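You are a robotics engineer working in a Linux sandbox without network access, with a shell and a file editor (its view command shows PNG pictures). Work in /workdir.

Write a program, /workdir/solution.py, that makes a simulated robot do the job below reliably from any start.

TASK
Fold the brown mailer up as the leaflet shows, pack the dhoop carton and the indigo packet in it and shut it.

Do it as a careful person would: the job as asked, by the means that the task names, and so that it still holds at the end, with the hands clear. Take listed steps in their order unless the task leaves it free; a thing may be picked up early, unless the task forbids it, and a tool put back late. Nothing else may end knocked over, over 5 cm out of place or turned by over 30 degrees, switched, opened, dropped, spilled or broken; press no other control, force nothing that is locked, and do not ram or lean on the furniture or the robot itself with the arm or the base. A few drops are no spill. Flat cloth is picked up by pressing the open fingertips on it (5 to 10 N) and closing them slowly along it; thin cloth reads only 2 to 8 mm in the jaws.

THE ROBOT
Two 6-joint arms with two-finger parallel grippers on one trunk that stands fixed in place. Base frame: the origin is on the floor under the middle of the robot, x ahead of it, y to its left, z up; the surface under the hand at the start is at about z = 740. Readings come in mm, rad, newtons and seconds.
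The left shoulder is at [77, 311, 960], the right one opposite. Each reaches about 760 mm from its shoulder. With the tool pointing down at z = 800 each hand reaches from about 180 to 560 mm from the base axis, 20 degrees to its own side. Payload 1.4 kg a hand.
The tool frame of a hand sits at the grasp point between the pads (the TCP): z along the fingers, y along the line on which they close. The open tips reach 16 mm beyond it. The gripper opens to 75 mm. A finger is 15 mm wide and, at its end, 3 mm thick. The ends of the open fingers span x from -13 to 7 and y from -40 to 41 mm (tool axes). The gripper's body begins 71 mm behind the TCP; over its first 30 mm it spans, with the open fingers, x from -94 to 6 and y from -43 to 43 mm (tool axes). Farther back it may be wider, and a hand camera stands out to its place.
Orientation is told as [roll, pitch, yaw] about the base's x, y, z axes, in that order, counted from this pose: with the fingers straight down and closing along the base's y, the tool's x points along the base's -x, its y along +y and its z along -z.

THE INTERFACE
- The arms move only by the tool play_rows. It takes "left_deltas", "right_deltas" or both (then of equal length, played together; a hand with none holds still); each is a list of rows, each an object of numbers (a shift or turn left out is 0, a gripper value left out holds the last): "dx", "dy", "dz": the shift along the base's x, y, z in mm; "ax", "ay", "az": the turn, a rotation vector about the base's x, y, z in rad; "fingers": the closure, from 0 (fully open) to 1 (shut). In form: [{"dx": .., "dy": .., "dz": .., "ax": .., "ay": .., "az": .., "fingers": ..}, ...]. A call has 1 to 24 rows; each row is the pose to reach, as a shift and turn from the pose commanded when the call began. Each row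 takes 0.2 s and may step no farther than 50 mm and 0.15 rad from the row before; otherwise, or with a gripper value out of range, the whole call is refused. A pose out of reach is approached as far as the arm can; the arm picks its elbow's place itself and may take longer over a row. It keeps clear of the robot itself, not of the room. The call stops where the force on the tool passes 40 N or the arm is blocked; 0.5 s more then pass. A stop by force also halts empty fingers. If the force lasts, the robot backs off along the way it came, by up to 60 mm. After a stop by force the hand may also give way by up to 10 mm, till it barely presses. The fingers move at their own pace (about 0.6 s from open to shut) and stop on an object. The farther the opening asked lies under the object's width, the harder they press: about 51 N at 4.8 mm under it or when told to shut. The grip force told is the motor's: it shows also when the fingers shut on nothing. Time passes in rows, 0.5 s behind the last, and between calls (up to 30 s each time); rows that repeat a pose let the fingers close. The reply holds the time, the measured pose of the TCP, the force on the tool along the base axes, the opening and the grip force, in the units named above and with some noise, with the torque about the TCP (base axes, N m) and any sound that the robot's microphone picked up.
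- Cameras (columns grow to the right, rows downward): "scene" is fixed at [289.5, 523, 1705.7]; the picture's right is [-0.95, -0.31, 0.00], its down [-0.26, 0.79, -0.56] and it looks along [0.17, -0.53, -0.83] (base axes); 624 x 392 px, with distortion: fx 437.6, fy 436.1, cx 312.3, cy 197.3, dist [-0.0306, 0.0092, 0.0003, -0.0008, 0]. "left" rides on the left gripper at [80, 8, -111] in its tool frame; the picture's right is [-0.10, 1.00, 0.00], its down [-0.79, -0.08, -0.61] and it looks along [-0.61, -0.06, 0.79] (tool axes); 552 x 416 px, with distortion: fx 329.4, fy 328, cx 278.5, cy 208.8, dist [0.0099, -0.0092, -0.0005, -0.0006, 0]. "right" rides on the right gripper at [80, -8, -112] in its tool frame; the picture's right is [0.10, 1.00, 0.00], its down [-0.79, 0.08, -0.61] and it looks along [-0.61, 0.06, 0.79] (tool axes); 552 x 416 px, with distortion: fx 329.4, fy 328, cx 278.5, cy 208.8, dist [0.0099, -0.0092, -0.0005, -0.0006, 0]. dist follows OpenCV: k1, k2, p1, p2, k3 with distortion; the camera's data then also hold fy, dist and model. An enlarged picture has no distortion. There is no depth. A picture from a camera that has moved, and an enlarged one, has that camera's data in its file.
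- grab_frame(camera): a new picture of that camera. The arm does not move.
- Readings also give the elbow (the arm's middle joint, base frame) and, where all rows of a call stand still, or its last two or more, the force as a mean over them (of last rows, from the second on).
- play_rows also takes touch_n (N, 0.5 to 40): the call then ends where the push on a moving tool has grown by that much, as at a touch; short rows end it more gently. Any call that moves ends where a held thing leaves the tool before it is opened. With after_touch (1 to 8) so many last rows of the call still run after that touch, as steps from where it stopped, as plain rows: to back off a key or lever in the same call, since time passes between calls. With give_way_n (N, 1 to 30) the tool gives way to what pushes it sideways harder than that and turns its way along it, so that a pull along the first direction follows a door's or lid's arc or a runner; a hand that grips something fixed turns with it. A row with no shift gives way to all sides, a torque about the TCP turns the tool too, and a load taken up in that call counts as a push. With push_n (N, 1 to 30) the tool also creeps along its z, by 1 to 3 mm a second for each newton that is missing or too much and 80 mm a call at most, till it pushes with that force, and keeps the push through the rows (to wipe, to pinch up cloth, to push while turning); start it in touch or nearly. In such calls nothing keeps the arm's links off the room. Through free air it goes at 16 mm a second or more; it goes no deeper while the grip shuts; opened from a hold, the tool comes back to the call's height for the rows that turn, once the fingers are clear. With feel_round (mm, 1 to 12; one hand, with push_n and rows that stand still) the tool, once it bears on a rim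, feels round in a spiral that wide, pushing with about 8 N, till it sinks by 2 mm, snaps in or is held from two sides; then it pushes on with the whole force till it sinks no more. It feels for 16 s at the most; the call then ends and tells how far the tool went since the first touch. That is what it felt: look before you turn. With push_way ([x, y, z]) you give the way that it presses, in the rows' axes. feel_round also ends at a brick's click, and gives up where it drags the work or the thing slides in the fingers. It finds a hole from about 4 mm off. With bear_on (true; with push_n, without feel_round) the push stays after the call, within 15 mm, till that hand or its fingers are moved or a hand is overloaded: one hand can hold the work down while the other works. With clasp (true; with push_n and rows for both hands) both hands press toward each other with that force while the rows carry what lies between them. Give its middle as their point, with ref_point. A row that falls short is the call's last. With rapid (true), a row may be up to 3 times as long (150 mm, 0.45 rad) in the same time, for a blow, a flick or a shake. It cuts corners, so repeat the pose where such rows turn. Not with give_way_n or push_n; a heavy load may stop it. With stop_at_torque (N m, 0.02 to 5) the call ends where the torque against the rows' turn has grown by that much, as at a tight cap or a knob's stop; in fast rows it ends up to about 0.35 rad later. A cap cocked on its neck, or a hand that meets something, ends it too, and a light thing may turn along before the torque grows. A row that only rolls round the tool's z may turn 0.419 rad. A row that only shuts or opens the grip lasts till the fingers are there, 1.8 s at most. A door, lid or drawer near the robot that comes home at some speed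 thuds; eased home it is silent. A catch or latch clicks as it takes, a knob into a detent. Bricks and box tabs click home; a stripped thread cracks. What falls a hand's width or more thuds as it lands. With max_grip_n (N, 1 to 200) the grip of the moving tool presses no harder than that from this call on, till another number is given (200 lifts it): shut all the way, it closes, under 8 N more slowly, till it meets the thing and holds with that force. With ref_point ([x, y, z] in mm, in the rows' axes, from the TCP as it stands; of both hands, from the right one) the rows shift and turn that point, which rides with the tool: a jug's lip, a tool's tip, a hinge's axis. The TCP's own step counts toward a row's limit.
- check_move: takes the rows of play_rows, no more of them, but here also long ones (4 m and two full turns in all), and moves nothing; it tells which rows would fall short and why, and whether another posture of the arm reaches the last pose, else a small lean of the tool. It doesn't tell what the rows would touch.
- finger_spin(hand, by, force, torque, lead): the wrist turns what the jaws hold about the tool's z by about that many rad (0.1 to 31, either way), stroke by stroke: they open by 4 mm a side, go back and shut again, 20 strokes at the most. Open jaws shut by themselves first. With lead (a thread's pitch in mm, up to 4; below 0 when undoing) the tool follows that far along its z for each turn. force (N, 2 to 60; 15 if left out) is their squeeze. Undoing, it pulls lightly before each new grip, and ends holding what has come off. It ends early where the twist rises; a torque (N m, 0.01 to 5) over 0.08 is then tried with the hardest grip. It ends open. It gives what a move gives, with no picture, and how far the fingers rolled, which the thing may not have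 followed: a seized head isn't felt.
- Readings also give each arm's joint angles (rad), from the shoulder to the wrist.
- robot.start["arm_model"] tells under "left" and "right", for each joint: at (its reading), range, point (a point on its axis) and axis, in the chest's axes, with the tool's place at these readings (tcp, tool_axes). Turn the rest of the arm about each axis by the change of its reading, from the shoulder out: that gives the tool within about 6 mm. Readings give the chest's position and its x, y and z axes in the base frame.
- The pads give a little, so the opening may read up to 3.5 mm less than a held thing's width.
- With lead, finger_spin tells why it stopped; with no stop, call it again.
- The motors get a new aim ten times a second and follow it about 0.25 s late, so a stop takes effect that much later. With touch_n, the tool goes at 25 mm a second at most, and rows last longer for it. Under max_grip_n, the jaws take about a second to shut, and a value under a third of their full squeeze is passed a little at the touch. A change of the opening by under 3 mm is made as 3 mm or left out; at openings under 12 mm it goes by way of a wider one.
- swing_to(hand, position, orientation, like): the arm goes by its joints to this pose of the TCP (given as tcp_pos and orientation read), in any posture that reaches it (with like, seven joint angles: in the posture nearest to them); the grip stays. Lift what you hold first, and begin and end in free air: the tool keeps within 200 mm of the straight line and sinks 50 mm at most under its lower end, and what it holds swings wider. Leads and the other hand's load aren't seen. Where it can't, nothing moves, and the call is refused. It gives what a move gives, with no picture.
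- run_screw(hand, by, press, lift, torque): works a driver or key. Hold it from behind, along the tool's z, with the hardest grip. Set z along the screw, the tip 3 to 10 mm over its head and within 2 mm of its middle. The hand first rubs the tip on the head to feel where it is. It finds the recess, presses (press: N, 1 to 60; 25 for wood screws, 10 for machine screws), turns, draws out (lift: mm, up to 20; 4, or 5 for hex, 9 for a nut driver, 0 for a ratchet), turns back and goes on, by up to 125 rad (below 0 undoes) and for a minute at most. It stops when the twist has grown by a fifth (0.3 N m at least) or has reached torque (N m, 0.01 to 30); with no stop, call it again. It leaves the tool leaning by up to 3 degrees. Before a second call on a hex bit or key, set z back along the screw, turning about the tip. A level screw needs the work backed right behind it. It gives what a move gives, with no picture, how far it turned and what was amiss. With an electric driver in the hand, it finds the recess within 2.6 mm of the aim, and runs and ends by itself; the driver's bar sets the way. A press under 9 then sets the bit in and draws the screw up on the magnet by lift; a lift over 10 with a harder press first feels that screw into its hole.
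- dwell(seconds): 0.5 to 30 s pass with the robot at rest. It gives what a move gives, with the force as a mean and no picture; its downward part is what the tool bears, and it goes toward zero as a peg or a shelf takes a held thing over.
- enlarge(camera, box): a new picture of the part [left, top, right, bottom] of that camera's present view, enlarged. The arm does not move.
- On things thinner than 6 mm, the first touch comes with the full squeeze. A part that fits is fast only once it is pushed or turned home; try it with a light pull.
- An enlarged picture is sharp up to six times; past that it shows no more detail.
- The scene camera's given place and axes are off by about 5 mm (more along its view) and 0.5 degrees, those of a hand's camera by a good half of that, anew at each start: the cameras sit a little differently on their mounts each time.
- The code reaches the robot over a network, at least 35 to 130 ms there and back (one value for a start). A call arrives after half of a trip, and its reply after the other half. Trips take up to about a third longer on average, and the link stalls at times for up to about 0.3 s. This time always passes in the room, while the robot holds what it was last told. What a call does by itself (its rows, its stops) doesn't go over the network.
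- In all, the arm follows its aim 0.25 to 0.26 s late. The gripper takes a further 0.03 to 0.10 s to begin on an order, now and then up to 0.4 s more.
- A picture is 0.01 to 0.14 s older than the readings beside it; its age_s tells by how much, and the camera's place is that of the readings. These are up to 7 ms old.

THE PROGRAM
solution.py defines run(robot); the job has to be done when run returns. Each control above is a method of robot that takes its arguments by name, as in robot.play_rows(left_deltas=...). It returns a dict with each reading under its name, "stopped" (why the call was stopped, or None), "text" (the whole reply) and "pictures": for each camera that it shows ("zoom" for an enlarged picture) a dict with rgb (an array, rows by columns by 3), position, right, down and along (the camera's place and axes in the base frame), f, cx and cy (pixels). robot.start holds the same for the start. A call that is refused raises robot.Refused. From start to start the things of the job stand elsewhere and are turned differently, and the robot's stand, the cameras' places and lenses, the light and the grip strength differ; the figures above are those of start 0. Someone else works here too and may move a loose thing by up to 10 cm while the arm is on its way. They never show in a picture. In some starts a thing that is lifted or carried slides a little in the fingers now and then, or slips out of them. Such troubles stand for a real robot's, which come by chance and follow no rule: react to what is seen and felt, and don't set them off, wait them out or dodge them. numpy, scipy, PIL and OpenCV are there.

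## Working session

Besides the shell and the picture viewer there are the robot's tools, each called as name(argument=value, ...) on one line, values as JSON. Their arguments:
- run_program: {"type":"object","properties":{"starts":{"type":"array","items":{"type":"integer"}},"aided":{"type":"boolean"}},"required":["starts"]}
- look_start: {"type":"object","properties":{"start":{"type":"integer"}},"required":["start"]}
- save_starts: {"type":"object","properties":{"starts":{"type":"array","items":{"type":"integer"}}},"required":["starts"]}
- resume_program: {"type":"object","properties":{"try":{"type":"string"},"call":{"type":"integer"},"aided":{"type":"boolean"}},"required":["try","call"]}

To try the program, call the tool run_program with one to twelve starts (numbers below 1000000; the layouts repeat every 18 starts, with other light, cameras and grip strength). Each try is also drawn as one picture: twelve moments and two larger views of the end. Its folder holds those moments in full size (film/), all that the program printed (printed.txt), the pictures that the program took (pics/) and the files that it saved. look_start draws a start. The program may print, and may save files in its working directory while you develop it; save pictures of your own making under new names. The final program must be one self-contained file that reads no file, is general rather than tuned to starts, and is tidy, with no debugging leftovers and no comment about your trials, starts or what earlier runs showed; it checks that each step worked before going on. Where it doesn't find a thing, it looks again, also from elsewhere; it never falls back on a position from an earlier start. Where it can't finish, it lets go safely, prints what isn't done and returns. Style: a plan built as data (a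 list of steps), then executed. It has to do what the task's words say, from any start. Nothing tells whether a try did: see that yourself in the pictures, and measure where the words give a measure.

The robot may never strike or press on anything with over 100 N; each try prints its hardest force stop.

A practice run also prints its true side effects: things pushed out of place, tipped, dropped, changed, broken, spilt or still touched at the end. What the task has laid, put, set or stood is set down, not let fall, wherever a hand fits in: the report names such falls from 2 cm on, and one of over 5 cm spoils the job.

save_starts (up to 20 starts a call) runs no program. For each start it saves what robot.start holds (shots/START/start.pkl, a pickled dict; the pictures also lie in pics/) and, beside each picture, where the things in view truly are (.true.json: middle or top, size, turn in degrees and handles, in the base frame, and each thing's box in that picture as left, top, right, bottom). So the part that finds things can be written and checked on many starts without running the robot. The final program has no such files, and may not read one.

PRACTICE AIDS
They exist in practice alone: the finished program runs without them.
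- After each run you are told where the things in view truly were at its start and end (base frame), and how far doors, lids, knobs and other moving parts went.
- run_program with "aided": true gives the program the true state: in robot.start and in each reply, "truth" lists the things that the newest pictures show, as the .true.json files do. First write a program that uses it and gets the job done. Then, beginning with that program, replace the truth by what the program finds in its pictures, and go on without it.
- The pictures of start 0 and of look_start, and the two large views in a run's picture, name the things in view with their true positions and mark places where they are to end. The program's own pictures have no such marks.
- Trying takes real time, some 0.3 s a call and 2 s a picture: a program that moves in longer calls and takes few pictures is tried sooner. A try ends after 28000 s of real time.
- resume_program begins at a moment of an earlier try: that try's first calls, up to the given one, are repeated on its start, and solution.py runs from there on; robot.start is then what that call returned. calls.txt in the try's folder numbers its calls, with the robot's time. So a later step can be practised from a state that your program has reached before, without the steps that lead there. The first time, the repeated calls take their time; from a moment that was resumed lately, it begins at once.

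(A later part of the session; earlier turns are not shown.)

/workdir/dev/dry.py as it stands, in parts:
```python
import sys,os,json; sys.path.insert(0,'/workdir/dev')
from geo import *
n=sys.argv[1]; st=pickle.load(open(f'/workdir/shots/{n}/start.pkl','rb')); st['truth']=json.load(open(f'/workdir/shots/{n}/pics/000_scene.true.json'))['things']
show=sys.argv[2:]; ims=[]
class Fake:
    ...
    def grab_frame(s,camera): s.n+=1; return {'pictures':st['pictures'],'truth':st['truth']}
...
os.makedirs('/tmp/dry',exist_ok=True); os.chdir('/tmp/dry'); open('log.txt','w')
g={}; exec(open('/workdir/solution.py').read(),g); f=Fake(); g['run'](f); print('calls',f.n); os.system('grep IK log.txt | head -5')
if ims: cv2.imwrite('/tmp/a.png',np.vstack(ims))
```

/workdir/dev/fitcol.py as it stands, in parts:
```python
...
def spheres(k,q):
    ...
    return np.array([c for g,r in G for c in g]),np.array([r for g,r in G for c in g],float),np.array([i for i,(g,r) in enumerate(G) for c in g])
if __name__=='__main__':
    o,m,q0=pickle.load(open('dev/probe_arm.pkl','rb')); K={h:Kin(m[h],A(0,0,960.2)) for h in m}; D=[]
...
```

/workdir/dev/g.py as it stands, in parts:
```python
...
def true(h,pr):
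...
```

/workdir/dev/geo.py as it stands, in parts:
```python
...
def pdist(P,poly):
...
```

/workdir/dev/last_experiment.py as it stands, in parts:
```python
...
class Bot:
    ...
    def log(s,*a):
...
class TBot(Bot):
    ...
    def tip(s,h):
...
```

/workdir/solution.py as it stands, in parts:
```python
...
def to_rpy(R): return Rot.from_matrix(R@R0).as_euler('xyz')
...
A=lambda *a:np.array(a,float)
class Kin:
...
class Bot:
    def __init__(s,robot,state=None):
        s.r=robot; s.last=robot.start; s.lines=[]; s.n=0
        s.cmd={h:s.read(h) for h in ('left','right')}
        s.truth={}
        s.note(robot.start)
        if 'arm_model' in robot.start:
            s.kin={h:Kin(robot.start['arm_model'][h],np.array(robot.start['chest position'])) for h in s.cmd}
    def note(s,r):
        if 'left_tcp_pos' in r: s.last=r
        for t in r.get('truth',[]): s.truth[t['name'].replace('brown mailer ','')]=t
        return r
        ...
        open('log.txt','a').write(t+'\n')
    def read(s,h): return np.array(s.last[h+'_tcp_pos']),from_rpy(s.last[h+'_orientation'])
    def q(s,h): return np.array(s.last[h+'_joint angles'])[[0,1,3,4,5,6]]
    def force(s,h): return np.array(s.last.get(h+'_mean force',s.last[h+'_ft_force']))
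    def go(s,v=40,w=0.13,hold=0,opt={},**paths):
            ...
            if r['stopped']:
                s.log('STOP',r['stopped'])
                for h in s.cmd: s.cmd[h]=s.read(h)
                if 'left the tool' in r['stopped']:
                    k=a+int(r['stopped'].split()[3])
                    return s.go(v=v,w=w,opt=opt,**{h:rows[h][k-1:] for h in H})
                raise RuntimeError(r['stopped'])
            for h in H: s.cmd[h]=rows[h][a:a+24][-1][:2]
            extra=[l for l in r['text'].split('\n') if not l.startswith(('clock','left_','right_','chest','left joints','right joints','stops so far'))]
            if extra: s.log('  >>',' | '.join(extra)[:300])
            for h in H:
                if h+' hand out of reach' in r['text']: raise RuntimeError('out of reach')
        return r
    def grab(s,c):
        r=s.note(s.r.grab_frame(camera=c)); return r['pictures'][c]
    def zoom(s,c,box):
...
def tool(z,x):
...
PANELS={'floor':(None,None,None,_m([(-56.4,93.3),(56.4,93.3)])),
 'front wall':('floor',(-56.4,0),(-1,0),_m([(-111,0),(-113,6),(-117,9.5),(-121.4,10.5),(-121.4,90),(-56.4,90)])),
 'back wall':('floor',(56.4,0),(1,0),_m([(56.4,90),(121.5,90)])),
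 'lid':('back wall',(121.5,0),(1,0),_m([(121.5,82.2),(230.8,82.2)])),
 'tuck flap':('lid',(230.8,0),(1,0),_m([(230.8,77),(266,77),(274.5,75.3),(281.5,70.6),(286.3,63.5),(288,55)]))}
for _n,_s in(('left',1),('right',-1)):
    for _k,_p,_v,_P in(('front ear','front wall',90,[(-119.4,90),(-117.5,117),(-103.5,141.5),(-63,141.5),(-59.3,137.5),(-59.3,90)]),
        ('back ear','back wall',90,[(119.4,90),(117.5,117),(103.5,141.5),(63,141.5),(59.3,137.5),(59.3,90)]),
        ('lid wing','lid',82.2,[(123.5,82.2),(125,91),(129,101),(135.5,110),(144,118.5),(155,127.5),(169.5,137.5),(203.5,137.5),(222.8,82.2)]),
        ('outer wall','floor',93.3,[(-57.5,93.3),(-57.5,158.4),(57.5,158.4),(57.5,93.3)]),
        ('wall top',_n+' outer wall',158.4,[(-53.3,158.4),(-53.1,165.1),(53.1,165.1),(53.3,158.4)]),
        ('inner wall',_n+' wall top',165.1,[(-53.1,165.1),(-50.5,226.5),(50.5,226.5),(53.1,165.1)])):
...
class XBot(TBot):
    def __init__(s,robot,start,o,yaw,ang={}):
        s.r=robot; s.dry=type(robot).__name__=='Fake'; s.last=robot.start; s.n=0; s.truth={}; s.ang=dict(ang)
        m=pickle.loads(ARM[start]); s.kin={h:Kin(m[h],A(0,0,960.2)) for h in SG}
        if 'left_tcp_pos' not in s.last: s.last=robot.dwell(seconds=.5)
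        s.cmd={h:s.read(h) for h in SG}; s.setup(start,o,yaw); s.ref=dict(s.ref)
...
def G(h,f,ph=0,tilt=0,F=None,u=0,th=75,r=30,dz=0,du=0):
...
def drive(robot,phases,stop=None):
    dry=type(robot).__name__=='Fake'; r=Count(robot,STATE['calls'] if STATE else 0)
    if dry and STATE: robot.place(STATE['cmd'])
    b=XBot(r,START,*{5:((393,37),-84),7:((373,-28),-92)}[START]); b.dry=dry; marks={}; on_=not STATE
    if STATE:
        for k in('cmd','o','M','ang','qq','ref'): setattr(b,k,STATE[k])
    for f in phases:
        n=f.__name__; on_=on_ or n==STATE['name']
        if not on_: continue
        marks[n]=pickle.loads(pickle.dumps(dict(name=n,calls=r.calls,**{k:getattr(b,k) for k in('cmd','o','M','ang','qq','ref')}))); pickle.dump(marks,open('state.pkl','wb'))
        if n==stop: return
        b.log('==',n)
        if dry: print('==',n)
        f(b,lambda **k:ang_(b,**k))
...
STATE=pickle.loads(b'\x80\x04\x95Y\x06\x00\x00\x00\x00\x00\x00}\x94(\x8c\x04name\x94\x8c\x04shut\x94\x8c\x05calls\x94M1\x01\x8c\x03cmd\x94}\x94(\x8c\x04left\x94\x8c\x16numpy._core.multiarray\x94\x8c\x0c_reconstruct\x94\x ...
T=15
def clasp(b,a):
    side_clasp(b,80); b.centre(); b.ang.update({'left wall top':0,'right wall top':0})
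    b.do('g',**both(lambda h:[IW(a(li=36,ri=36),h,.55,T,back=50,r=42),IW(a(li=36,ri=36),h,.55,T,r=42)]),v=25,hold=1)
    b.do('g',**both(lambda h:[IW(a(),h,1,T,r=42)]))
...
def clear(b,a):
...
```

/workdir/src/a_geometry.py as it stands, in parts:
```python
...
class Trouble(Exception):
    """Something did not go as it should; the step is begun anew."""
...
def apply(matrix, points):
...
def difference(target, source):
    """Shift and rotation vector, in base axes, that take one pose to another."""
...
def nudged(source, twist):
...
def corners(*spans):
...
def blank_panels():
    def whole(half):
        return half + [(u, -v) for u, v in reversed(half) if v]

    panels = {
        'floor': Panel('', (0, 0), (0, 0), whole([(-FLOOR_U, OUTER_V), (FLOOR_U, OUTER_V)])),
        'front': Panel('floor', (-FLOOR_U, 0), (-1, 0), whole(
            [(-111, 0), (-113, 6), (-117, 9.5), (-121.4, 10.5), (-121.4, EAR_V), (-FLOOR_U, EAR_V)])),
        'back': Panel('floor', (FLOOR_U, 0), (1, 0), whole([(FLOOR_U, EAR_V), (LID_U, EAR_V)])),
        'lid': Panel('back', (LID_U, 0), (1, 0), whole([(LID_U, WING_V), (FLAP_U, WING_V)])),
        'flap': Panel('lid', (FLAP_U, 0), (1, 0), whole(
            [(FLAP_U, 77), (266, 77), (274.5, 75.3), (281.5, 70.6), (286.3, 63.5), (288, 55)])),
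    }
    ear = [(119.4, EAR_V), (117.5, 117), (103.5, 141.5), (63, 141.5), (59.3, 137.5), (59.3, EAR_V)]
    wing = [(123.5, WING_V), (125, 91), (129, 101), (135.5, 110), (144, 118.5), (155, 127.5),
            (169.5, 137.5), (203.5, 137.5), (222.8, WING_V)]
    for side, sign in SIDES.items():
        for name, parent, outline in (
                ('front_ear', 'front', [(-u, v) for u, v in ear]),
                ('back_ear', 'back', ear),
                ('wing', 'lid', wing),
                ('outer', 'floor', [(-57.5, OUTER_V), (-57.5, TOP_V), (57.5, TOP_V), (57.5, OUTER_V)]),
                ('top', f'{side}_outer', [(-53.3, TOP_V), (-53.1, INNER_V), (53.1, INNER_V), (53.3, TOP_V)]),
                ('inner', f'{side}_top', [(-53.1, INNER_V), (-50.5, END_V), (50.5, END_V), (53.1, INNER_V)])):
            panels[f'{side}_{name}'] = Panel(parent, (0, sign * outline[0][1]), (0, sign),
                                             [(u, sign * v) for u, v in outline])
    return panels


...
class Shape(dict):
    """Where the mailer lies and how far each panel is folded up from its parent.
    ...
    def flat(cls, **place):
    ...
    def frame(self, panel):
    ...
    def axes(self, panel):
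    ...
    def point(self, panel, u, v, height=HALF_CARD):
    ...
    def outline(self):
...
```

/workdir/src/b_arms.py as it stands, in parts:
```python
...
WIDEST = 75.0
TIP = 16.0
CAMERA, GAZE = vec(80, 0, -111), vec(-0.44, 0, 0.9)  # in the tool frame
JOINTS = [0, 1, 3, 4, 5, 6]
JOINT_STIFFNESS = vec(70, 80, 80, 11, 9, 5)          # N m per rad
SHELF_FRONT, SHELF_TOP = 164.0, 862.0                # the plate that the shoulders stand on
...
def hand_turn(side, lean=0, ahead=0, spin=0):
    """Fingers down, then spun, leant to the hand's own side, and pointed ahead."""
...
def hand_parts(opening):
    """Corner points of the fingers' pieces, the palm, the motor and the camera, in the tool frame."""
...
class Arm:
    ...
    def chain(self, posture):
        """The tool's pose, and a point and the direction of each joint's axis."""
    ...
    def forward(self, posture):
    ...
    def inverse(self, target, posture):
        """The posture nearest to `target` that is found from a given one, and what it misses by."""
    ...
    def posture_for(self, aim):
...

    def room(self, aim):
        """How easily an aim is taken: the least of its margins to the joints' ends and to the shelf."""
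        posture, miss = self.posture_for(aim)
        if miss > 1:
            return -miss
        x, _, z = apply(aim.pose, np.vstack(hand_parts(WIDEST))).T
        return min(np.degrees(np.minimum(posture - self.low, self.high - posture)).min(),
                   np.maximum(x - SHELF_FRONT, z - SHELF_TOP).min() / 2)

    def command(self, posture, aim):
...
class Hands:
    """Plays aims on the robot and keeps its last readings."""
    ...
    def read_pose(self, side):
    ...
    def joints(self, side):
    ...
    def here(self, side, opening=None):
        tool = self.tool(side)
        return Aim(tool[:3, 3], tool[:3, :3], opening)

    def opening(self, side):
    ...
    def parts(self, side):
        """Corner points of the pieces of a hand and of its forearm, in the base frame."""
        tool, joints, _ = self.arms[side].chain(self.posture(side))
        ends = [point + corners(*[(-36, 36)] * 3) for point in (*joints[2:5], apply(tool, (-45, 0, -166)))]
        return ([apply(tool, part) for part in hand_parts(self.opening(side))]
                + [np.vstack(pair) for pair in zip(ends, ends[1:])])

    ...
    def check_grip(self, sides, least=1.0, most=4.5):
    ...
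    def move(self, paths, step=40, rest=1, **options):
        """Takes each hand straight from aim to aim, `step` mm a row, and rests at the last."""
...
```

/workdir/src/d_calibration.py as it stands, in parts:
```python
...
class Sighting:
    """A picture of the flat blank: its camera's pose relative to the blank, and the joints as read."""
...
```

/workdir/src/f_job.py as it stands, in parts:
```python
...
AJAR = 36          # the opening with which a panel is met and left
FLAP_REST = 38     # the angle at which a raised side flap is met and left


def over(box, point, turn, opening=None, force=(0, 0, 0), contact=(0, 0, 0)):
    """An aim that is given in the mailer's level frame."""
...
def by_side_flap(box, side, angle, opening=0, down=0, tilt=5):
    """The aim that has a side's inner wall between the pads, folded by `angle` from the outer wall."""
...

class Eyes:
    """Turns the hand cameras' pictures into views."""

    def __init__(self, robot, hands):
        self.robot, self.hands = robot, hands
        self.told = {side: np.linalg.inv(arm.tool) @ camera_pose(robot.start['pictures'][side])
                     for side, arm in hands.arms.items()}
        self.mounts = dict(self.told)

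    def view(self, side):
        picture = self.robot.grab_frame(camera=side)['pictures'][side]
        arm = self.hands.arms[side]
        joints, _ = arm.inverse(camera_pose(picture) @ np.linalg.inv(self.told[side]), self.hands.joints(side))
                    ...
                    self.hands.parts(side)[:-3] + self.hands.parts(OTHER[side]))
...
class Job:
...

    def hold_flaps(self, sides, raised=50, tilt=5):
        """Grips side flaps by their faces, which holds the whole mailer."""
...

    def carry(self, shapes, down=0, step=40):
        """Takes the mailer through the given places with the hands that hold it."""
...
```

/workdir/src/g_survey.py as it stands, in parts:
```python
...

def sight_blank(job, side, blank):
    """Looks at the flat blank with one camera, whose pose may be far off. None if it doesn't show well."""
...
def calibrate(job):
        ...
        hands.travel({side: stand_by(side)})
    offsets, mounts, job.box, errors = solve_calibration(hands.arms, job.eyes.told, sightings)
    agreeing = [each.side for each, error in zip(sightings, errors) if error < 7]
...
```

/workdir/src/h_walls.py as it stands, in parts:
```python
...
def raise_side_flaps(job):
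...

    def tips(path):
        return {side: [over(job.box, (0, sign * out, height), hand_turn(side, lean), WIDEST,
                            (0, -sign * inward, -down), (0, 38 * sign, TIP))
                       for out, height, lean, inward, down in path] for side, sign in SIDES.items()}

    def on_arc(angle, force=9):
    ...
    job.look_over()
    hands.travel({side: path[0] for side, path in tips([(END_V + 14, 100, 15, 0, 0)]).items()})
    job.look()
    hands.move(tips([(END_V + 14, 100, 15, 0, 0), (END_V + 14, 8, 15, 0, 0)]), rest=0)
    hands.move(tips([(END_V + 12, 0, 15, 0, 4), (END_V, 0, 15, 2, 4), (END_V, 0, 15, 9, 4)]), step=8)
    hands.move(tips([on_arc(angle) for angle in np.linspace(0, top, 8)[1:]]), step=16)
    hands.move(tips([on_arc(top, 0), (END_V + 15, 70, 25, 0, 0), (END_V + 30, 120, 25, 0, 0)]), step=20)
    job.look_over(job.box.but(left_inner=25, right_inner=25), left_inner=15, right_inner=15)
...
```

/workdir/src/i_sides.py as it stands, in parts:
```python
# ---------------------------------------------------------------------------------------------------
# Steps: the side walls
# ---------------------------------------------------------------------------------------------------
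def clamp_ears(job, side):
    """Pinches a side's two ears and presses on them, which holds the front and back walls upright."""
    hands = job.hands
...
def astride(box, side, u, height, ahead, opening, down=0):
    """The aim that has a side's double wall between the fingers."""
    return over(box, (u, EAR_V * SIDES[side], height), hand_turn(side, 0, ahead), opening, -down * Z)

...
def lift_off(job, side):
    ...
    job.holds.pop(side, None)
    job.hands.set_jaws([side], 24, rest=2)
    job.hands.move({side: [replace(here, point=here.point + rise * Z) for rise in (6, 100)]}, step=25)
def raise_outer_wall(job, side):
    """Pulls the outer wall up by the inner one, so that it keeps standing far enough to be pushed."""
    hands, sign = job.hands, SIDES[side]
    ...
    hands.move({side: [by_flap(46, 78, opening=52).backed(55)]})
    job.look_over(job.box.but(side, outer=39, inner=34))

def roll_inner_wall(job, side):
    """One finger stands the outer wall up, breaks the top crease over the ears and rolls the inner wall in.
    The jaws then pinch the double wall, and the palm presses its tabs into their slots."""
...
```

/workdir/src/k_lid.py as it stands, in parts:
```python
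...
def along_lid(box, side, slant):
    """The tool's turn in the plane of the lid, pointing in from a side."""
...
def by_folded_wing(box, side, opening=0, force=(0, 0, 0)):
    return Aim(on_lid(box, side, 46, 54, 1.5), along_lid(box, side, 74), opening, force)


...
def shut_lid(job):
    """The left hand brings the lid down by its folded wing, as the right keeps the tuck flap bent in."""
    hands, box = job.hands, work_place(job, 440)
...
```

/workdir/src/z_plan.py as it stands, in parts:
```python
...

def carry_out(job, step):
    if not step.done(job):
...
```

```bash
cd /workdir && python3 - <<'E'
p='src/i_sides.py'; s=open(p).read()
s=s.replace("hand_turn(side, 0, ahead), opening, -down * Z)","hand_turn(side, 0, ahead), opening, -down * Z, (0, 0, TIP))")
open(p,'w').write(s)
p='src/k_lid.py'; s=open(p).read()
s=s.replace("along_lid(box, side, 74), opening, force)\n","along_lid(box, side, 74), opening, force, (0, 0, TIP))\n")
open(p,'w').write(s)
import json,numpy as np
P={}
for n in range(18):
    T={}
    for c in('scene','left','right'):
        for t in json.load(open(f'shots/{n}/pics/000_{c}.true.json'))['things']: T[t['name']]=t
    m=T['brown mailer']; a=np.radians(m['yaw']+90); R=np.array([[np.cos(a),-np.sin(a)],[np.sin(a),np.cos(a)]])
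    for k,t in T.items():
        if 'pivot' in t: P.setdefault(k,[]).append(np.r_[R.T@(np.array(t['pivot'][:2])-m['centre'][:2]),R.T@t['axis'][:2],R.T@(np.array(t['centre'][:2])-m['centre'][:2])])
for k,v in P.items(): print(k,np.mean(v,0).round(1))
E
cat > dev/wrap.py <<'E'
# ======================= development wrapper =======================
import sys as _sys, types as _types, pickle as _pickle, io as _io, os as _os, time as _time, traceback as _tb, base64 as _b64, zlib as _zlib
_m=_types.ModuleType('sol'); _m.__dict__.update(globals()); _sys.modules['sol']=_m
for _c in list(globals().values()):
    if isinstance(_c,type) and _c.__module__==Trouble.__module__ and _c is not Trouble: _c.__module__='sol'
_NAME={'front':'front wall','back':'back wall','lid':'lid','flap':'tuck flap'}; _SH={'front':'F','back':'B','lid':'L','flap':'T'}
for _s in SIDES:
    for _k,_n,_h in(('front_ear','front ear','fe'),('back_ear','back ear','be'),('wing','lid wing','w'),('outer','outer wall','o'),('top','wall top','t'),('inner','inner wall','i')):
        _NAME[f'{_s}_{_k}']=f'{_s} {_n}'; _SH[f'{_s}_{_k}']=_s[0]+_h
def _log(*a):
    open('log.txt','a').write(' '.join(str(np.round(x,1).tolist()) if isinstance(x,(np.ndarray,float,np.floating)) else str(x) for x in a)+'\n')
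def _where():
    f=[x for x in _tb.extract_stack() if x.filename==_tb.extract_stack()[-1].filename and not x.name.startswith(('_','<')) and x.name not in('play','move','travel','run','carry_out','look','look_over','set_jaws')]
    return '/'.join(x.name for x in f[-2:])
class _Proxy:
    def __init__(s,r): s.r=r; s.start=r.start; s.Refused=r.Refused; s.calls=0; s.fresh={}; s.shape=None; s.dry=hasattr(r,'dry')
    def __getattr__(s,k):
        f=getattr(s.r,k)
        def g(**kw):
            s.calls+=1; r=f(**kw)
            if k=='grab_frame':
                for t in r.get('truth',[]): s.fresh[t['name'].replace('brown mailer ','').strip('{}')]=t
            else:
                s.fresh={}
                extra=[l for l in r['text'].split('\n') if not l.startswith(('clock','left_','right_','chest','left joints','right joints','stops so far'))]
                if extra and k!='dwell': _log('  >>',s.calls,_where(),' | '.join(extra)[:260])
            return r
        return g
def _true_shape(T,guess):
    H={n:T[k] for n,k in _NAME.items() if k in T}
    if not H: return None
    g=Shape(guess,**{n:t['now'] for n,t in H.items()}); free=PLACE+[n for n in CREASES if n not in H]; free.remove('pitch')
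    def make(x): return g.but(pitch=x[0],**dict(zip(free,x[1:])))
    def err(x):
        s=make(x); e=[(x[1:][5:]-[g[n] for n in free[5:]])*.02,[x[3]*.1]]
        for n,t in H.items():
            p=PANELS[n]; ax=s.axes(n)@(p.outward[1],-p.outward[0],0); o=np.array(p.outline); u=(o[0,0]+o[-1,0])/2 if p.crease[0]==0 else p.crease[0]
            d=s.point(n,u,p.crease[1])-t['pivot']; a=np.array(t['axis']); a=a*np.sign(a@ax)
            if 'ear' in n or 'wing' in n: d=d-ax*(d@ax)
            e+=[d,(ax-a)*100]
        return np.concatenate(e)
    return make(least_squares(err,[g['pitch']+.01]+[g[n] for n in free]).x),set(H)
def _text(s,seen=None,ref=None):
    t='%.0f,%.0f,%.0f y%.1f p%.0f r%.0f '%tuple(s[n] for n in PLACE)
    return t+' '.join('%s=%.0f'%(_SH[n],s[n])+('(%+.0f)'%(ref[n]-s[n]) if ref and abs(ref[n]-s[n])>2.5 else '') for n in CREASES if (abs(s[n])>1.5 or ref and abs(ref[n])>2.5) and (seen is None or n in seen))
def _truth(job,guess):
    r=job.hands.robot; t=_true_shape(r.fresh,Shape(r.shape or guess,**{n:guess[n] for n in PLACE}))
    if t: r.shape=t[0]
    return t
def _spy(job,tag=''):
    r=job.hands.robot
    if r.dry or not OPT.get('spy'): return
    r.grab_frame(camera='scene'); t=_truth(job,job.box)
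    if t: _log('   spy',tag,_text(*t))
_views=[]; _view0=Eyes.view
def _view(s,side):
    v=_view0(s,side); _views.append((s.robot.calls,side,v.camera.copy(),[p.astype('f4') for p in s.hands.parts(side)[:-3]+s.hands.parts(OTHER[side])])); return v
_look0=Job.look
def _look(job,expected=None,*a,**k):
    r=job.hands.robot; expected=expected or job.box; _views.clear(); t0=_time.time(); fit=bad=None
    try: fit=_look0(job,expected,*a,**k)
    except Trouble as e: bad=e
    t=_truth(job,job.box); q='q%.2f n%d'%(fit.quality,fit.seen.sum()) if fit else 'FAILED'
    if t: d=np.linalg.inv(t[0].ground)@job.box.ground; _log(' look',r.calls,_where(),q,'err[%.1f %.1f %.1f]'%(d[0,3],d[1,3],job.box['yaw']-t[0]['yaw']),_text(*t,job.box))
    else: _log(' look',r.calls,_where(),q,'est',_text(job.box))
    _pickle.dump(dict(views=list(_views),expected=dict(expected),doubts=k,where=_where(),got=dict(job.box),truth=t and dict(t[0]),seen=t and t[1],things=r.fresh,holds=list(job.holds)),open('look%04d.pkl'%r.calls,'wb'))
    if t and OPT.get('truth') and (bad or OPT['truth']>1 or np.hypot(*d[:2,3])>12): _log('  (truth used)'); job.box=Shape(job.box,**{n:t[0][n] for n in['x','y','yaw',*t[1]]}); return fit
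    if bad: raise bad
    return fit
_play0=Hands.play
def _play(s,stations,*a,**k):
    _play0(s,stations,*a,**k)
    if OPT.get('moves') and not s.robot.dry: _log('    mv',s.robot.calls,_where(),*[x for h in stations for x in(h[0],apply(np.linalg.inv(s.robot.job.box.ground)@s.tool(h),(0,0,TIP)).round().astype(int),'e',(s.read_pose(h)-s.commanded[h])[:3,3].round().astype(int),'F',np.round(s.readings[h+'_ft_force']).astype(int),'w%.1f'%s.opening(h))])
_wait0=Hands.wait
def _wait(s,sec): _wait0(s,sec); _spy(s.robot.job,'wait')
Eyes.view,Job.look,Hands.play,Hands.wait=_view,_look,_play,_wait
_solve0=solve_calibration
def solve_calibration(*a):
    r=_solve0(*a); _log(' cal',len(r[3]),r[3],{h:np.degrees(o).round(1).tolist() for h,o in r[0].items()},_text(r[2])); return r
class _Pk(_pickle.Pickler):
    def persistent_id(s,o): return 'robot' if isinstance(o,_Proxy) else None
_marks={}; _carry0=carry_out; _Job0=Job; _run0=run
class _Stop(BaseException): pass
def carry_out(job,step):
    r=job.hands.robot; r.job=job
    if STATE and not _marks and step.name!=STATE['name']: return True
    f=_io.BytesIO(); job.hands.readings={k:v for k,v in job.hands.readings.items() if k not in('pictures','truth','arm_model')}; _Pk(f).dump((job,r.shape))
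    _marks[step.name]=dict(name=step.name,calls=r.calls,job=f.getvalue()); _pickle.dump(_marks,open('state.pkl','wb'))
    if OPT.get('stop') and OPT['stop'] in step.name: raise _Stop
    _log('==',step.name,'call',r.calls,'t=%.0f'%job.hands.readings['clock'],'real %.0f'%(_time.time()-_T0))
    if r.dry: r.r.step=step.name; r.r.job=job
    return _carry0(job,step)
def Job(robot):
    if not STATE: return _Job0(robot)
    u=_pickle.Unpickler(_io.BytesIO(STATE['job'])); u.persistent_load=lambda p:robot; job,robot.shape=u.load(); robot.calls=STATE['calls']
    job.__dict__={**getattr(_Job0,'DEFAULTS',{}),**job.__dict__}
    if robot.dry: robot.r.place(job)
    return job
def run(robot):
    global _T0; _T0=_time.time()
    try: _run0(_Proxy(robot))
    except _Stop: _log('stopped')
    except Exception as e: _log('CRASH',_tb.format_exc()[-700:]); print('CRASH',repr(e))
    _log('end real %.0f'%(_time.time()-_T0))
E
cat > b <<'E'
#!/usr/bin/env python3
"""./b [final] [runs/0xx:step words] [key=value ...]  builds solution.py"""
import sys,glob,pickle,os
os.chdir('/workdir'); src=''.join(open(f).read() for f in sorted(glob.glob('src/[a-z]_*.py'))).rstrip()+'\n'; opt={}; state=None
for a in sys.argv[1:]:
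    if '=' in a: k,v=a.split('=',1); opt[k]=int(v) if v.isdigit() else v
    elif ':' in a:
        d,n=a.split(':'); d=glob.glob(d+'*')[0]; state=[m for k,m in pickle.load(open(d+'/state.pkl','rb')).items() if n in k][0]; print('resume',d,state['calls'],state['name'])
if 'final' not in sys.argv: src+=f'OPT={opt!r}\nSTATE={state!r}\n'+open('dev/wrap.py').read()
open('solution.py','w').write(src)
E
chmod +x b
cat > dev/dry2.py <<'E'
"""dry run of solution.py (dev build) with a perfect robot: python3 dev/dry2.py 5 7 ..."""
import sys,os,json,pickle,numpy as np
sys.path.insert(0,'/workdir/dev'); import geo
np.set_printoptions(suppress=True,linewidth=200,precision=0)
def one(n,verbose):
    st=pickle.load(open(f'/workdir/shots/{n}/start.pkl','rb')); T={}
    for c in('scene','left','right'):
        for t in json.load(open(f'/workdir/shots/{n}/pics/000_{c}.true.json'))['things']: T[t['name']]=t
    g={'__name__':'solx'}; exec(compile(open('/workdir/solution.py').read(),'solution.py','exec'),g); G=type('G',(),{k:staticmethod(v) if callable(v) and not isinstance(v,type) else v for k,v in g.items() if not k.startswith('__')})
    m=T['brown mailer']; blank=G.Shape.flat(x=m['centre'][0],y=m['centre'][1],yaw=m['yaw']+90); out={}; low=[]; ext=[-1e9]
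    class Fake:
        Refused=ValueError; dry=True
        def __init__(s):
            s.start=st; s.r=dict(st,text='',stopped=None); s.A={h:G.Arm(h,st) for h in G.SIDES}; s.K={h:geo.Kin(st['arm_model'][h],geo.A(0,0,960.2)) for h in s.A}
            s.q={h:a.home for h,a in s.A.items()}; s.c={h:a.tool for h,a in s.A.items()}; s.step=''; s.job=None; s.w={h:75 for h in s.A}; s.free=False; s.n=0
        def place(s,job):
            s.r=dict(job.hands.readings,text=''); s.c=dict(job.hands.commanded); s.q={h:job.hands.joints(h) for h in s.A}; s.w={h:job.hands.opening(h) for h in s.A}
        def note(s,k,v,info=''):
            key=(s.step,g['_where']().split('/')[-1] if verbose else '',k)
            if key not in out or v<out[key][0]: out[key]=(v,info,s.n)
        def play_rows(s,**k):
            s.n+=1; H=[h for h in s.A if h+'_deltas' in k]; base=dict(s.c); s.r=dict(s.r,text='heard: click, click' if 'side wall' in s.step else ''); job=s.job
            for i in range(len(k[H[0]+'_deltas'])):
                for h in H:
                    d=k[h+'_deltas'][i]; a=s.A[h]; P=G.nudged(base[h],np.array([d[x] for x in('dx','dy','dz','ax','ay','az')])); df=G.difference(P,s.c[h]); s.c[h]=P
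                    assert np.linalg.norm(df[:3])<50 and np.linalg.norm(df[3:])<.15
                    s.q[h],e=a.inverse(P,s.q[h]); s.r[h+'_tcp_pos']=P[:3,3]; s.r[h+'_orientation']=geo.to_rpy(P[:3,:3]); s.r[h+'_joint angles']=np.insert(s.q[h],2,0)
                    if 'fingers' in d: s.w[h]=s.r[h+'_width']=75*(1-d['fingers'])
                    if e>1: s.note('IK '+h[0],-e)
                    mm=np.degrees(np.minimum(s.q[h]-a.low,a.high-s.q[h]))
                    if mm.min()<3: s.note('lim %sj%d'%(h[0],mm.argmin()+1),mm.min())
                    C=G.apply(a.forward(s.q[h]+a.offsets),geo.cl(s.w[h])[0]); far=job.room[1] if job.room else blank.outline()[:,0].max()
                    if (v:=(far+15+.68*(C[:,2]-740)-C[:,0])[C[:,2]<1010].min(initial=99))<10: s.note('leaflet '+h[0],v)
                    if job.room: low.append((s.step,C[C[:,2]<768]))
                    if s.free:
                        if (v:=C[:,2].min()-740)<28: s.note('low '+h[0],v)
                        box=job.box if job.room else blank
                        for nm,p in G.PANELS.items():
                            e_,z=geo.pdist(G.apply(np.linalg.inv(box.frame(nm)),C),p.outline)
                            if (v:=np.hypot(e_,z).min()-1.5)<9: s.note(f'{h[0]} hits {nm}',v)
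                (a,ra,ga),(c,rc,gc)=[geo.spheres(s.K[h],s.q[h]) for h in s.K]; D=np.linalg.norm(a[:,None]-c[None],axis=2)-ra[:,None]-rc[None]
                if D.min()<15: i,j=np.unravel_index(D.argmin(),D.shape); s.note('arms',D.min(),f'{ga[i]}/{gc[j]}')
                for h,a,r in(('l',a,ra),('r',c,rc)):
                    d=np.stack([a[:,0]-164,np.maximum(a[:,2]-862,781-a[:,2])],1); v=(np.linalg.norm(np.maximum(d,0),axis=1)+np.minimum(d.max(1),0)-r).min()
                    if v<8: s.note('shelf '+h,v)
            return s.r
        def dwell(s,**k): s.n+=1; return s.r
    f=Fake(); tr=G.Hands.travel
    def travel(s,*a,**k): f.free=True; tr(s,*a,**k); f.free=False
    def look(job,expected=None,*a,**k): job.box=expected or job.box
    G.Hands.travel=travel; G._Job0.look=look; G.Hands.check_grip=lambda *a,**k:None
    g['sight_blank']=lambda job,side,b:G.Sighting(side,0,0,blank,0); g['solve_calibration']=lambda arms,mounts,S:({h:np.zeros(6) for h in arms},mounts,blank,np.zeros(len(S)))
    if os.path.exists('/workdir/dev/dryitems.py'): exec(open('/workdir/dev/dryitems.py').read(),dict(locals(),np=np))
    d=f'/tmp/dry{n}'; os.makedirs(d,exist_ok=True); os.chdir(d); open('log.txt','w'); g['run'](f)
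    L=open('log.txt').read(); txt=f'--- {n}: {f.n} calls '+(L[L.index('CRASH'):] if 'CRASH' in L else ''); last=None
    for (step,wh,k),(v,info,c) in out.items():
        txt+=('' if step==last else '\n  '+step+':')+f' [{wh+" "*bool(wh)}{k} {v:.0f}{" "*bool(info)}{info}]'; last=step
    pickle.dump((low,f.job.room,f.job.lane),open('low.pkl','wb'))
    return txt
if __name__=='__main__':
    from multiprocessing import Pool
    N=[int(a) for a in sys.argv[1:] if a.isdigit()] or range(18)
    for t in Pool(2).starmap(one,[(n,'-v' in sys.argv) for n in N],1): print(t)
E
export OMP_NUM_THREADS=1 OPENBLAS_NUM_THREADS=1; ./b; time python3 dev/dry2.py 5 7 -v
```

```text
brown mailer right inner wall [-1.00e-01 -1.65e+02 -1.00e+00 -0.00e+00 -1.00e-01 -1.97e+02]
brown mailer right wall top [   0.3 -158.4   -1.    -0.     0.2 -161.9]
brown mailer left front ear [-89.9  89.9   1.    0.  -87.7 115.1]
brown mailer left inner wall [-1.000e-01  1.651e+02  1.000e+00  0.000e+00 -1.000e-01  1.971e+02]
brown mailer right outer wall [ 1.00e-01 -9.33e+01 -1.00e+00 -0.00e+00  2.00e-01 -1.26e+02]
brown mailer right back ear [  89.8  -89.8   -1.    -0.    87.9 -114.9]
brown mailer left wall top [-1.000e-01  1.584e+02  1.000e+00  0.000e+00 -3.000e-01  1.620e+02]
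brown mailer left outer wall [ -0.2  93.2   1.    0.   -0.2 126. ]
brown mailer left back ear [ 89.5  90.    1.    0.   87.4 115.3]
brown mailer left lid wing [174.4  82.2   1.    0.  176.4 106.2]
brown mailer front wall [-56.3  -0.   -0.    1.  -88.9  -0.2]
brown mailer back wall [56.5  0.1  0.  -1.  89.   0.1]
brown mailer lid [ 1.216e+02  2.000e-01  0.000e+00 -1.000e+00  1.765e+02  1.000e-01]
brown mailer tuck flap [230.8   0.9   0.   -1.  260.1   1.3]
brown mailer right front ear [ -89.6  -90.1   -1.    -0.   -87.7 -115.2]
brown mailer right lid wing [ 175.1  -81.9   -1.    -0.   176.9 -105.9]
--- 5: 236 calls 
  fold up the back wall: [g l hits left_wing 5]
  fold the right side wall: [g r hits right_inner 4]
  fold the wings: [g r hits right_wing 2] [g l hits left_wing -1]
--- 7: 236 calls 
  fold up the back wall: [g l hits left_wing 5]
  fold the right side wall: [g r hits right_inner 5]
  fold the wings: [g r hits right_wing 2] [g l hits left_wing -1]
real	0m14.337s
user	0m26.974s
sys	0m0.313s
```

```bash
cd /workdir && sed -i "s/x.name not in('play',/x.name not in('g','play',/" dev/wrap.py
export OMP_NUM_THREADS=1 OPENBLAS_NUM_THREADS=1; ./b truth=1 spy=1 moves=1; time python3 dev/dry2.py -v | grep -v "hits" 
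```

```text
--- 0: 236 calls 
  raise the side flaps: [raise_side_flaps lim lj4 0]
  bring the blank to the work place: [hold_flaps shelf r 6]
  crease the back wall: [carry lim lj4 3]
--- 1: 236 calls 
  bring the blank to the work place: [hold_flaps shelf r -27] [pinch shelf r -14] [carry shelf r 4]
--- 2: 236 calls 
  bring the blank to the work place: [hold_flaps shelf l 2]
--- 3: 235 calls 
  crease the back wall: [carry lim lj4 1] [carry lim rj4 1]
  fold up the front wall: [carry lim lj4 1] [carry lim rj4 1] [let_flaps_go lim lj4 0] [fold_front_wall lim rj4 1] [fold_front_wall lim lj4 2]
--- 4: 236 calls 
  bring the blank to the work place: [hold_flaps shelf r -27] [hold_flaps lim rj3 0] [pinch shelf r -17] [carry shelf r 5]
--- 5: 236 calls 
--- 6: 236 calls 
  raise the side flaps: [raise_side_flaps lim lj4 1]
  bring the blank to the work place: [hold_flaps shelf r -34] [pinch shelf r -22] [carry shelf r 6]
--- 7: 236 calls 
--- 8: 236 calls 
  bring the blank to the work place: [hold_flaps shelf l -20] [pinch shelf l 4]
--- 9: 236 calls 
  bring the blank to the work place: [hold_flaps shelf r -31] [hold_flaps lim rj3 2] [pinch shelf r -20] [carry shelf r 2]
--- 10: 236 calls 
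  raise the side flaps: [raise_side_flaps shelf r -1]
  bring the blank to the work place: [hold_flaps shelf r -53] [hold_flaps lim rj3 0] [pinch lim rj3 3] [pinch shelf r -53] [carry shelf r -11]
--- 11: 236 calls 
  raise the side flaps: [raise_side_flaps shelf l -3]
  bring the blank to the work place: [hold_flaps lim lj3 0] [hold_flaps IK l -15] [hold_flaps shelf l -56] [pinch lim lj3 0] [pinch shelf l -56] [carry shelf l -12] [carry shelf r -4] [let_flaps_go shelf l -13] [let_flaps_go shelf r -13]
  crease the back wall: [hold_flaps shelf l -16] [hold_flaps shelf r -16] [pinch shelf l -5] [pinch shelf r -5] [carry shelf l -9] [carry shelf r -7]
--- 12: 236 calls 
  bring the blank to the work place: [hold_flaps shelf l -31] [pinch shelf l -18]
--- 13: 236 calls 
--- 14: 236 calls 
  raise the side flaps: [raise_side_flaps shelf l -2]
  bring the blank to the work place: [hold_flaps shelf l -50] [hold_flaps lim lj3 0] [hold_flaps IK l -18] [pinch lim lj3 0] [pinch shelf l -50] [carry shelf l -12]
--- 15: 236 calls 
  raise the side flaps: [raise_side_flaps shelf l -1]
  bring the blank to the work place: [hold_flaps shelf l -47] [hold_flaps lim lj3 0] [hold_flaps IK l -23] [pinch lim lj3 0] [pinch shelf l -46] [carry shelf l -12]
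--- 16: 236 calls 
  raise the side flaps: [raise_side_flaps shelf l -2] [raise_side_flaps lim rj4 0]
  bring the blank to the work place: [hold_flaps lim lj3 0] [hold_flaps IK l -41] [hold_flaps shelf l -49] [pinch lim lj3 0] [pinch shelf l -49] [carry shelf l -12]
--- 17: 236 calls 
  raise the side flaps: [raise_side_flaps lim lj4 0]
  bring the blank to the work place: [hold_flaps lim lj4 3] [hold_flaps low l 25] [hold_flaps lim rj3 0] [hold_flaps shelf r -32] [hold_flaps lim rj4 0] [pinch lim rj4 0] [pinch shelf r -32] [carry shelf r -3]
real	2m2.184s
user	4m0.350s
sys	0m0.933s
```

run_program(starts=[5], aided=true)

```text
start 5: the program ran to its end; ended at 93 s after 54 calls; force stops 0; side effects: order box left inner is still touched; picture: runs/051_start5/film.png
truly, at the start (base frame, mm): brown mailer middle [393.0, 37.0, 741.0], turned -84.0 degrees; dhoop carton middle [391.0, 367.0, 749.0], turned 173.0 degrees; brown mailer inside top [397.0, 37.0, 743.0], turned -84.0 degrees; indigo packet middle [427.0, -303.0, 751.0], turned -109.0 degrees; brown mailer left wall top middle [376.0, 198.0, 741.0], turned to 0.0 degrees (shut 90.0, open 0.0); brown mailer left inner wall middle [373.0, 233.0, 741.0], turned to 0.0 degrees (shut 90.0, open 0.0); brown mailer left outer wall middle [380.0, 162.0, 741.0], turned to -0.0 degrees (shut 90.0, open 0.0); brown mailer left front ear middle [294.0, 142.0, 741.0], turned to -0.0 degrees (shut 90.0, open 0.0); brown mailer right front ear middle [317.0, -86.0, 741.0], turned to -0.0 degrees (shut 90.0, open 0.0); brown mailer left back ear middle [468.0, 160.0, 741.0], turned to 0.0 degrees (shut 90.0, open 0.0); brown mailer front wall middle [304.0, 28.0, 741.0], turned to 0.0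 degrees (shut 90.0, open 0.0); brown mailer right outer wall middle [406.0, -88.0, 741.0], turned to -0.0 degrees (shut 90.0, open 0.0); brown mailer right wall top middle [409.0, -124.0, 741.0], turned to 0.0 degrees (shut 90.0, open 0.0); brown mailer right inner wall middle [413.0, -159.0, 741.0], turned to 0.0 degrees (shut 90.0, open 0.0); brown mailer back wall middle [481.0, 46.0, 741.0], turned to -0.0 degrees (shut 90.0, open 0.0); brown mailer left lid wing middle [558.0, 161.0, 741.0], turned to 0.0 degrees (shut 90.0, open 0.0)
truly, at the end (base frame, mm): brown mailer middle [392.0, 32.0, 742.0], turned -84.0 degrees; dhoop carton middle [391.0, 367.0, 749.0], turned 173.0 degrees; brown mailer inside top [396.0, 33.0, 744.0], turned -84.0 degrees; indigo packet middle [427.0, -303.0, 751.0], turned -109.0 degrees; brown mailer left inner wall middle [371.0, 222.0, 764.0], turned to 35.5 degrees (shut 90.0, open 0.0); brown mailer right inner wall middle [414.0, -162.0, 750.0], turned to 15.3 degrees (shut 90.0, open 0.0); brown mailer left wall top middle [374.0, 193.0, 745.0], turned to 0.4 degrees (shut 90.0, open 0.0); brown mailer right wall top middle [410.0, -128.0, 742.0], turned to -1.2 degrees (shut 90.0, open 0.0); brown mailer left outer wall middle [378.0, 158.0, 743.0], turned to 1.9 degrees (shut 90.0, open 0.0); brown mailer right outer wall middle [406.0, -93.0, 742.0], turned to 0.2 degrees (shut 90.0, open 0.0); brown mailer left front ear middle [292.0, 137.0, 742.0], turned to 0.0 degrees (shut 90.0, open 0.0); brown mailer right front ear middle [318.0, -92.0, 742.0], turned to 0.1 degrees (shut 90.0, open 0.0); brown mailer left back ear middle [466.0, 156.0, 743.0], turned to 0.0 degrees (shut 90.0, open 0.0); brown mailer right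 back ear middle [492.0, -72.0, 742.0], turned to 0.0 degrees (shut 90.0, open 0.0); brown mailer left lid wing middle [556.0, 157.0, 743.0], turned to 0.1 degrees (shut 90.0, open 0.0); brown mailer right lid wing middle [579.0, -53.0, 742.0], turned to 0.0 degrees (shut 90.0, open 0.0)
truly, parts that move: brown mailer left wall top turns from 90 (shut) to 0 (open) degrees: 0 at the start, 0 to 3.3 on the way, 0.4 at the end; brown mailer left inner wall turns from 90 (shut) to 0 (open) degrees: 0 at the start, 0 to 71 on the way, 35.5 at the end; brown mailer left outer wall turns from 90 (shut) to 0 (open) degrees: -0 at the start, -0 to 1.9 on the way, 1.9 at the end; brown mailer left front ear turns from 90 (shut) to 0 (open) degrees: -0 at the start, -0 to -0 on the way, 0 at the end; brown mailer right front ear turns from 90 (shut) to 0 (open) degrees: -0 at the start, -0 to 0.1 on the way, 0.1 at the end; brown mailer left back ear turns from 90 (shut) to 0 (open) degrees: 0 at the start, 0 to 0 on the way, 0 at the end; brown mailer front wall turns from 90 (shut) to 0 (open) degrees: 0 at the start, 0 to 0 on the way, 0 at the end; brown mailer right outer wall turns from 90 (shut) to 0 (open) degrees: -0 at the start, -0.1 to 0.2 on the way, 0.2 at the end
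CRASH Trouble('the right hand holds 0.0 mm')
```

```bash
cd /workdir && ./lg | cut -c1-220 | grep -v "mv .* calibrate"
```

```text
/workdir/runs/051_start5
== find the blank call 0 t=0 real 0
 cal 18 [2.0, 2.1, 2.6, 1.8, 2.8, 2.6, 3.0, 2.7, 2.0, 2.4, 1.9, 1.7, 2.8, 2.7, 1.4, 2.6, 3.5, 1.9] {'left': [-0.4, -0.2, 0.5, 0.7, 1.0, 1.4], 'right': [1.5, -0.2, 0.3, -1.9, 1.7, -1.7]} 392,41,0 y6.9 p0 r0 
== raise the side flaps call 38 t=69 real 54
 look 41 raise_side_flaps q0.94 n349 err[-0.9 4.0 1.1] 393,37,-0 y5.9 p0 r-0 
 look 44 raise_side_flaps q0.94 n304 err[0.1 3.9 1.1] 393,37,-0 y5.8 p-0 r-0 
 look 51 raise_side_flaps q0.91 n329 err[-1.5 3.8 1.2] 391,31,0 y6.3 p-0 r0 li=36(+4) ri=20
== bring the blank to the work place call 51 t=87 real 71
CRASH ~~~^^^^^^^^^^^
  File "solution.py", line 1565, in carry_out
    return _carry0(job,step)
  File "solution.py", line 1462, in carry_out
    step.act(job)
    ~~~~~~~~^^^^^
  File "solution.py", line 1073, in bring_to_place
    job.hold_flaps(SIDES, raised=68, tilt=15)
    ~~~~~~~~~~~~~~^^^^^^^^^^^^^^^^^^^^^^^^^^^
  File "solution.py", line 930, in hold_flaps
    self.hands.pinch(sides)
    ~~~~~~~~~~~~~~~~^^^^^^^
  File "solution.py", line 368, in pinch
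    self.check_grip(sides, least, most)
    ~~~~~~~~~~~~~~~^^^^^^^^^^^^^^^^^^^^
  File "solution.py", line 373, in check_grip
    raise Trouble(f'the {side} hand holds {self.opening(side)} mm')
<run_path>.Trouble: the right hand holds 0.0 mm

end real 76
54 92.6 s play_rows
```

```bash
cd /workdir && python3 - <<'E'
def sub(p,a,b):
    s=open(p).read(); assert a in s,(p,a); open(p,'w').write(s.replace(a,b))
sub('dev/wrap.py',"s.dry=hasattr(r,'dry')","s.dry=type(r).__name__=='Fake'")
sub('src/b_arms.py','''    def room(self, aim):
        """How easily an aim is taken: the least of its margins to the joints' ends and to the shelf."""
        posture, miss = self.posture_for(aim)
        if miss > 1:
            return -miss
        x, _, z = apply(aim.pose, np.vstack(hand_parts(WIDEST))).T
        return min(np.degrees(np.minimum(posture - self.low, self.high - posture)).min(),
                   np.maximum(x - SHELF_FRONT, z - SHELF_TOP).min() / 2)
''','''    def forearm(self, posture):
        """Points along the middle of the links from the elbow to the wrist."""
        tool, joints, _ = self.chain(posture)
        wrist = apply(tool, (-45, 0, -166))
        return np.array([joints[2], joints[3], wrist + 1.5 * (joints[4] - wrist), wrist])

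    def room(self, aim):
        """How easily an aim is taken: the least of its margins to the joints' ends and to the shelf."""
        posture, miss = self.posture_for(aim)
        if miss > 1:
            return -miss - 30
        outmost = np.vstack([apply(aim.pose, np.vstack(hand_parts(WIDEST))), self.forearm(posture) - LINK_RADIUS])
        return min(np.degrees(np.minimum(posture - self.low, self.high - posture)).min(),
                   np.maximum(outmost[:, 0] - SHELF_FRONT, outmost[:, 2] - SHELF_TOP).min() / 2)

    def easiest(self, choices, aims):
        """The first choice whose aims are all easy to take, or else the least hard one."""
        return max(choices, key=lambda choice: min(7, *map(self.room, aims(choice))))
''')
sub('src/b_arms.py','''        tool, joints, _ = self.arms[side].chain(self.posture(side))
        ends = [point + corners(*[(-36, 36)] * 3) for point in (*joints[2:5], apply(tool, (-45, 0, -166)))]
''','''        tool = self.tool(side)
        ends = self.arms[side].forearm(self.posture(side))[:, None] + LINK_RADIUS * corners(*[(-1, 1)] * 3)
''')
sub('src/b_arms.py','TIP = 16.0\n','TIP = 16.0\nLINK_RADIUS = 36.0\n')
s=open('src/f_job.py').read()
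a=s.index('    def hold_flaps('); b=s.index('    def carry(')
s=s[:a]+'''    def hold_flaps(self, sides, tilt=None):
        """Grips side flaps by their faces, which holds the whole mailer."""
        box, ways = self.box, {}
        for side in [side for side in sides if side not in self.holds]:
            tilts = [tilt] if tilt else (5, -10, 20, -20, 30, -30, 40)
            way = partial(way_to_flap, box, side)
            ways[side] = way(self.hands.arms[side].easiest(tilts, way))
        if not ways:
            return
        self.hands.travel({side: way[0] for side, way in ways.items()})
        self.hands.move({side: way[1:3] for side, way in ways.items()}, step=25)
        self.hands.move({side: way[3:] for side, way in ways.items()}, step=8, rest=3)
        self.hands.check_grip(ways)
        for side, way in ways.items():
            self.holds[side] = np.linalg.inv(box.frame('floor')) @ way[-1].pose
            self.box = self.box.but(side, top=0, inner=FLAP_HELD)

    def let_flaps_go(self, sides):
        ways = {}
        for side in [side for side in sides if side in self.holds]:
            tilt = np.degrees(np.arcsin(self.holds.pop(side)[0, 2]))
            self.box = self.box.but(side, inner=FLAP_REST)
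            ways[side] = way_to_flap(self.box, side, tilt)[::-1]
        if ways:
            self.hands.move({side: way[2:3] for side, way in ways.items()}, step=8)
            self.hands.move({side: way[3:] for side, way in ways.items()}, step=25, rest=0)

'''+s[b:]
s=s.replace('''FLAP_REST = 38     # the angle at which a raised side flap is met and left
''','''FLAP_REST, FLAP_HELD = 34, 66
''')
s=s.replace('''class Eyes:''','''def way_to_flap(box, side, tilt):
    """Five aims: steep open jaws come in along a side flap, then shut as they lift it."""
    angle, flap = box[f'{side}_top'] + box[f'{side}_inner'], f'{side}_inner'
    meeting = replace(by_side_flap(box, side, 58, AJAR + 2, tilt=tilt),
                      point=by_side_flap(box, side, max(36, angle + 3)).point)
    outside = meeting.point + 50 * SIDES[side] * box.axes(flap)[:, 1]
    return [replace(meeting, point=outside + 30 * Z), replace(meeting, point=outside), meeting,
            by_side_flap(box, side, 58, tilt=tilt), by_side_flap(box, side, FLAP_HELD, down=2, tilt=tilt)]


class Eyes:''')
open('src/f_job.py','w').write(s)
sub('src/h_walls.py','''    def tips(path):
        return {side: [over(job.box, (0, sign * out, height), hand_turn(side, lean), WIDEST,
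                            (0, -sign * inward, -down), (0, 38 * sign, TIP))
                       for out, height, lean, inward, down in path] for side, sign in SIDES.items()}
''','''    def tip(side, ahead, out, height, lean=15, inward=0, down=0):
        sign = SIDES[side]
        return over(job.box, (0, sign * out, height), hand_turn(side, lean, ahead), WIDEST,
                    (0, -sign * inward, -down), (0, 38 * sign, TIP))

    def tips(path):
        return {side: [tip(side, aheads[side], *each) for each in path] for side in SIDES}
''')
sub('src/h_walls.py','''    hands.travel({side: path[0] for side, path in tips([(END_V + 14, 100, 15, 0, 0)]).items()})
    job.look()
    hands.move(tips([(END_V + 14, 100, 15, 0, 0), (END_V + 14, 8, 15, 0, 0)]), rest=0)
''','''    hover, beside = (END_V + 14, 80), (END_V + 14, 8)
    aheads = {side: hands.arms[side].easiest((0, 10, -10, 20, -20), lambda ahead: [
        tip(side, ahead, *each) for each in (hover, beside, on_arc(top))]) for side in SIDES}
    hands.travel({side: tip(side, aheads[side], *hover) for side in SIDES})
    job.look()
    hands.move(tips([hover, beside]), rest=0)
''')
sub('src/h_walls.py',"(END_V + 15, 70, 25, 0, 0), (END_V + 30, 120, 25, 0, 0)]","(END_V + 15, 70, 25), (END_V + 20, 120, 25)]")
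sub('src/h_walls.py',"    job.hold_flaps(SIDES, raised=68, tilt=15)\n    job.carry([job","    job.hold_flaps(SIDES)\n    job.carry([job")
s=open('src/h_walls.py').read().replace("raised=68, ","");open('src/h_walls.py','w').write(s)
sub('dev/dry2.py',"key=(s.step,g['_where']","if 'hits' in k and '-h' not in sys.argv: return\n            key=(s.step,g['_where']")
sub('dev/dry2.py',"if s.free:","if s.free and '-h' in sys.argv:")
E
export OMP_NUM_THREADS=1 OPENBLAS_NUM_THREADS=1; ./b stop=ear; time python3 dev/dry2.py -v
```

```text
--- 0: 66 calls 
  raise the side flaps: [raise_side_flaps lim lj4 0]
  fold up the front wall: [let_flaps_go lim lj4 1]
--- 1: 66 calls 
  fold up the front wall: [let_flaps_go lim lj4 1]
--- 2: 66 calls 
  fold up the front wall: [let_flaps_go lim lj4 1]
--- 3: 66 calls 
  crease the back wall: [carry lim lj4 1] [carry lim rj4 1]
  fold up the front wall: [carry lim lj4 1] [carry lim rj4 1] [let_flaps_go lim lj4 0] [fold_front_wall lim rj4 1] [fold_front_wall lim lj4 2]
--- 4: 66 calls 
  fold up the front wall: [let_flaps_go lim lj4 1]
--- 5: 66 calls 
  fold up the front wall: [let_flaps_go lim lj4 0]
--- 6: 66 calls 
  raise the side flaps: [raise_side_flaps lim lj4 1]
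--- 7: 66 calls 
  fold up the front wall: [let_flaps_go lim lj4 2]
--- 8: 66 calls 
  fold up the front wall: [let_flaps_go lim lj4 1]
--- 9: 66 calls 
  fold up the front wall: [let_flaps_go lim lj4 1]
--- 10: 66 calls 
--- 11: 66 calls 
  raise the side flaps: [raise_side_flaps shelf l 7]
  crease the back wall: [hold_flaps shelf l -8] [hold_flaps shelf r -7] [carry shelf l -9] [carry shelf r -8]
--- 12: 66 calls 
  fold up the front wall: [let_flaps_go lim lj4 1]
--- 13: 66 calls 
  fold up the front wall: [let_flaps_go lim lj4 1]
--- 14: 66 calls 
  fold up the front wall: [let_flaps_go lim lj4 1]
--- 15: 66 calls 
  fold up the front wall: [let_flaps_go lim lj4 1]
--- 16: 66 calls 
  raise the side flaps: [raise_side_flaps lim rj4 0]
  fold up the front wall: [let_flaps_go lim lj4 1]
--- 17: 66 calls 
  fold up the front wall: [let_flaps_go lim lj4 1]
real	0m42.163s
user	1m21.242s
sys	0m0.593s
```

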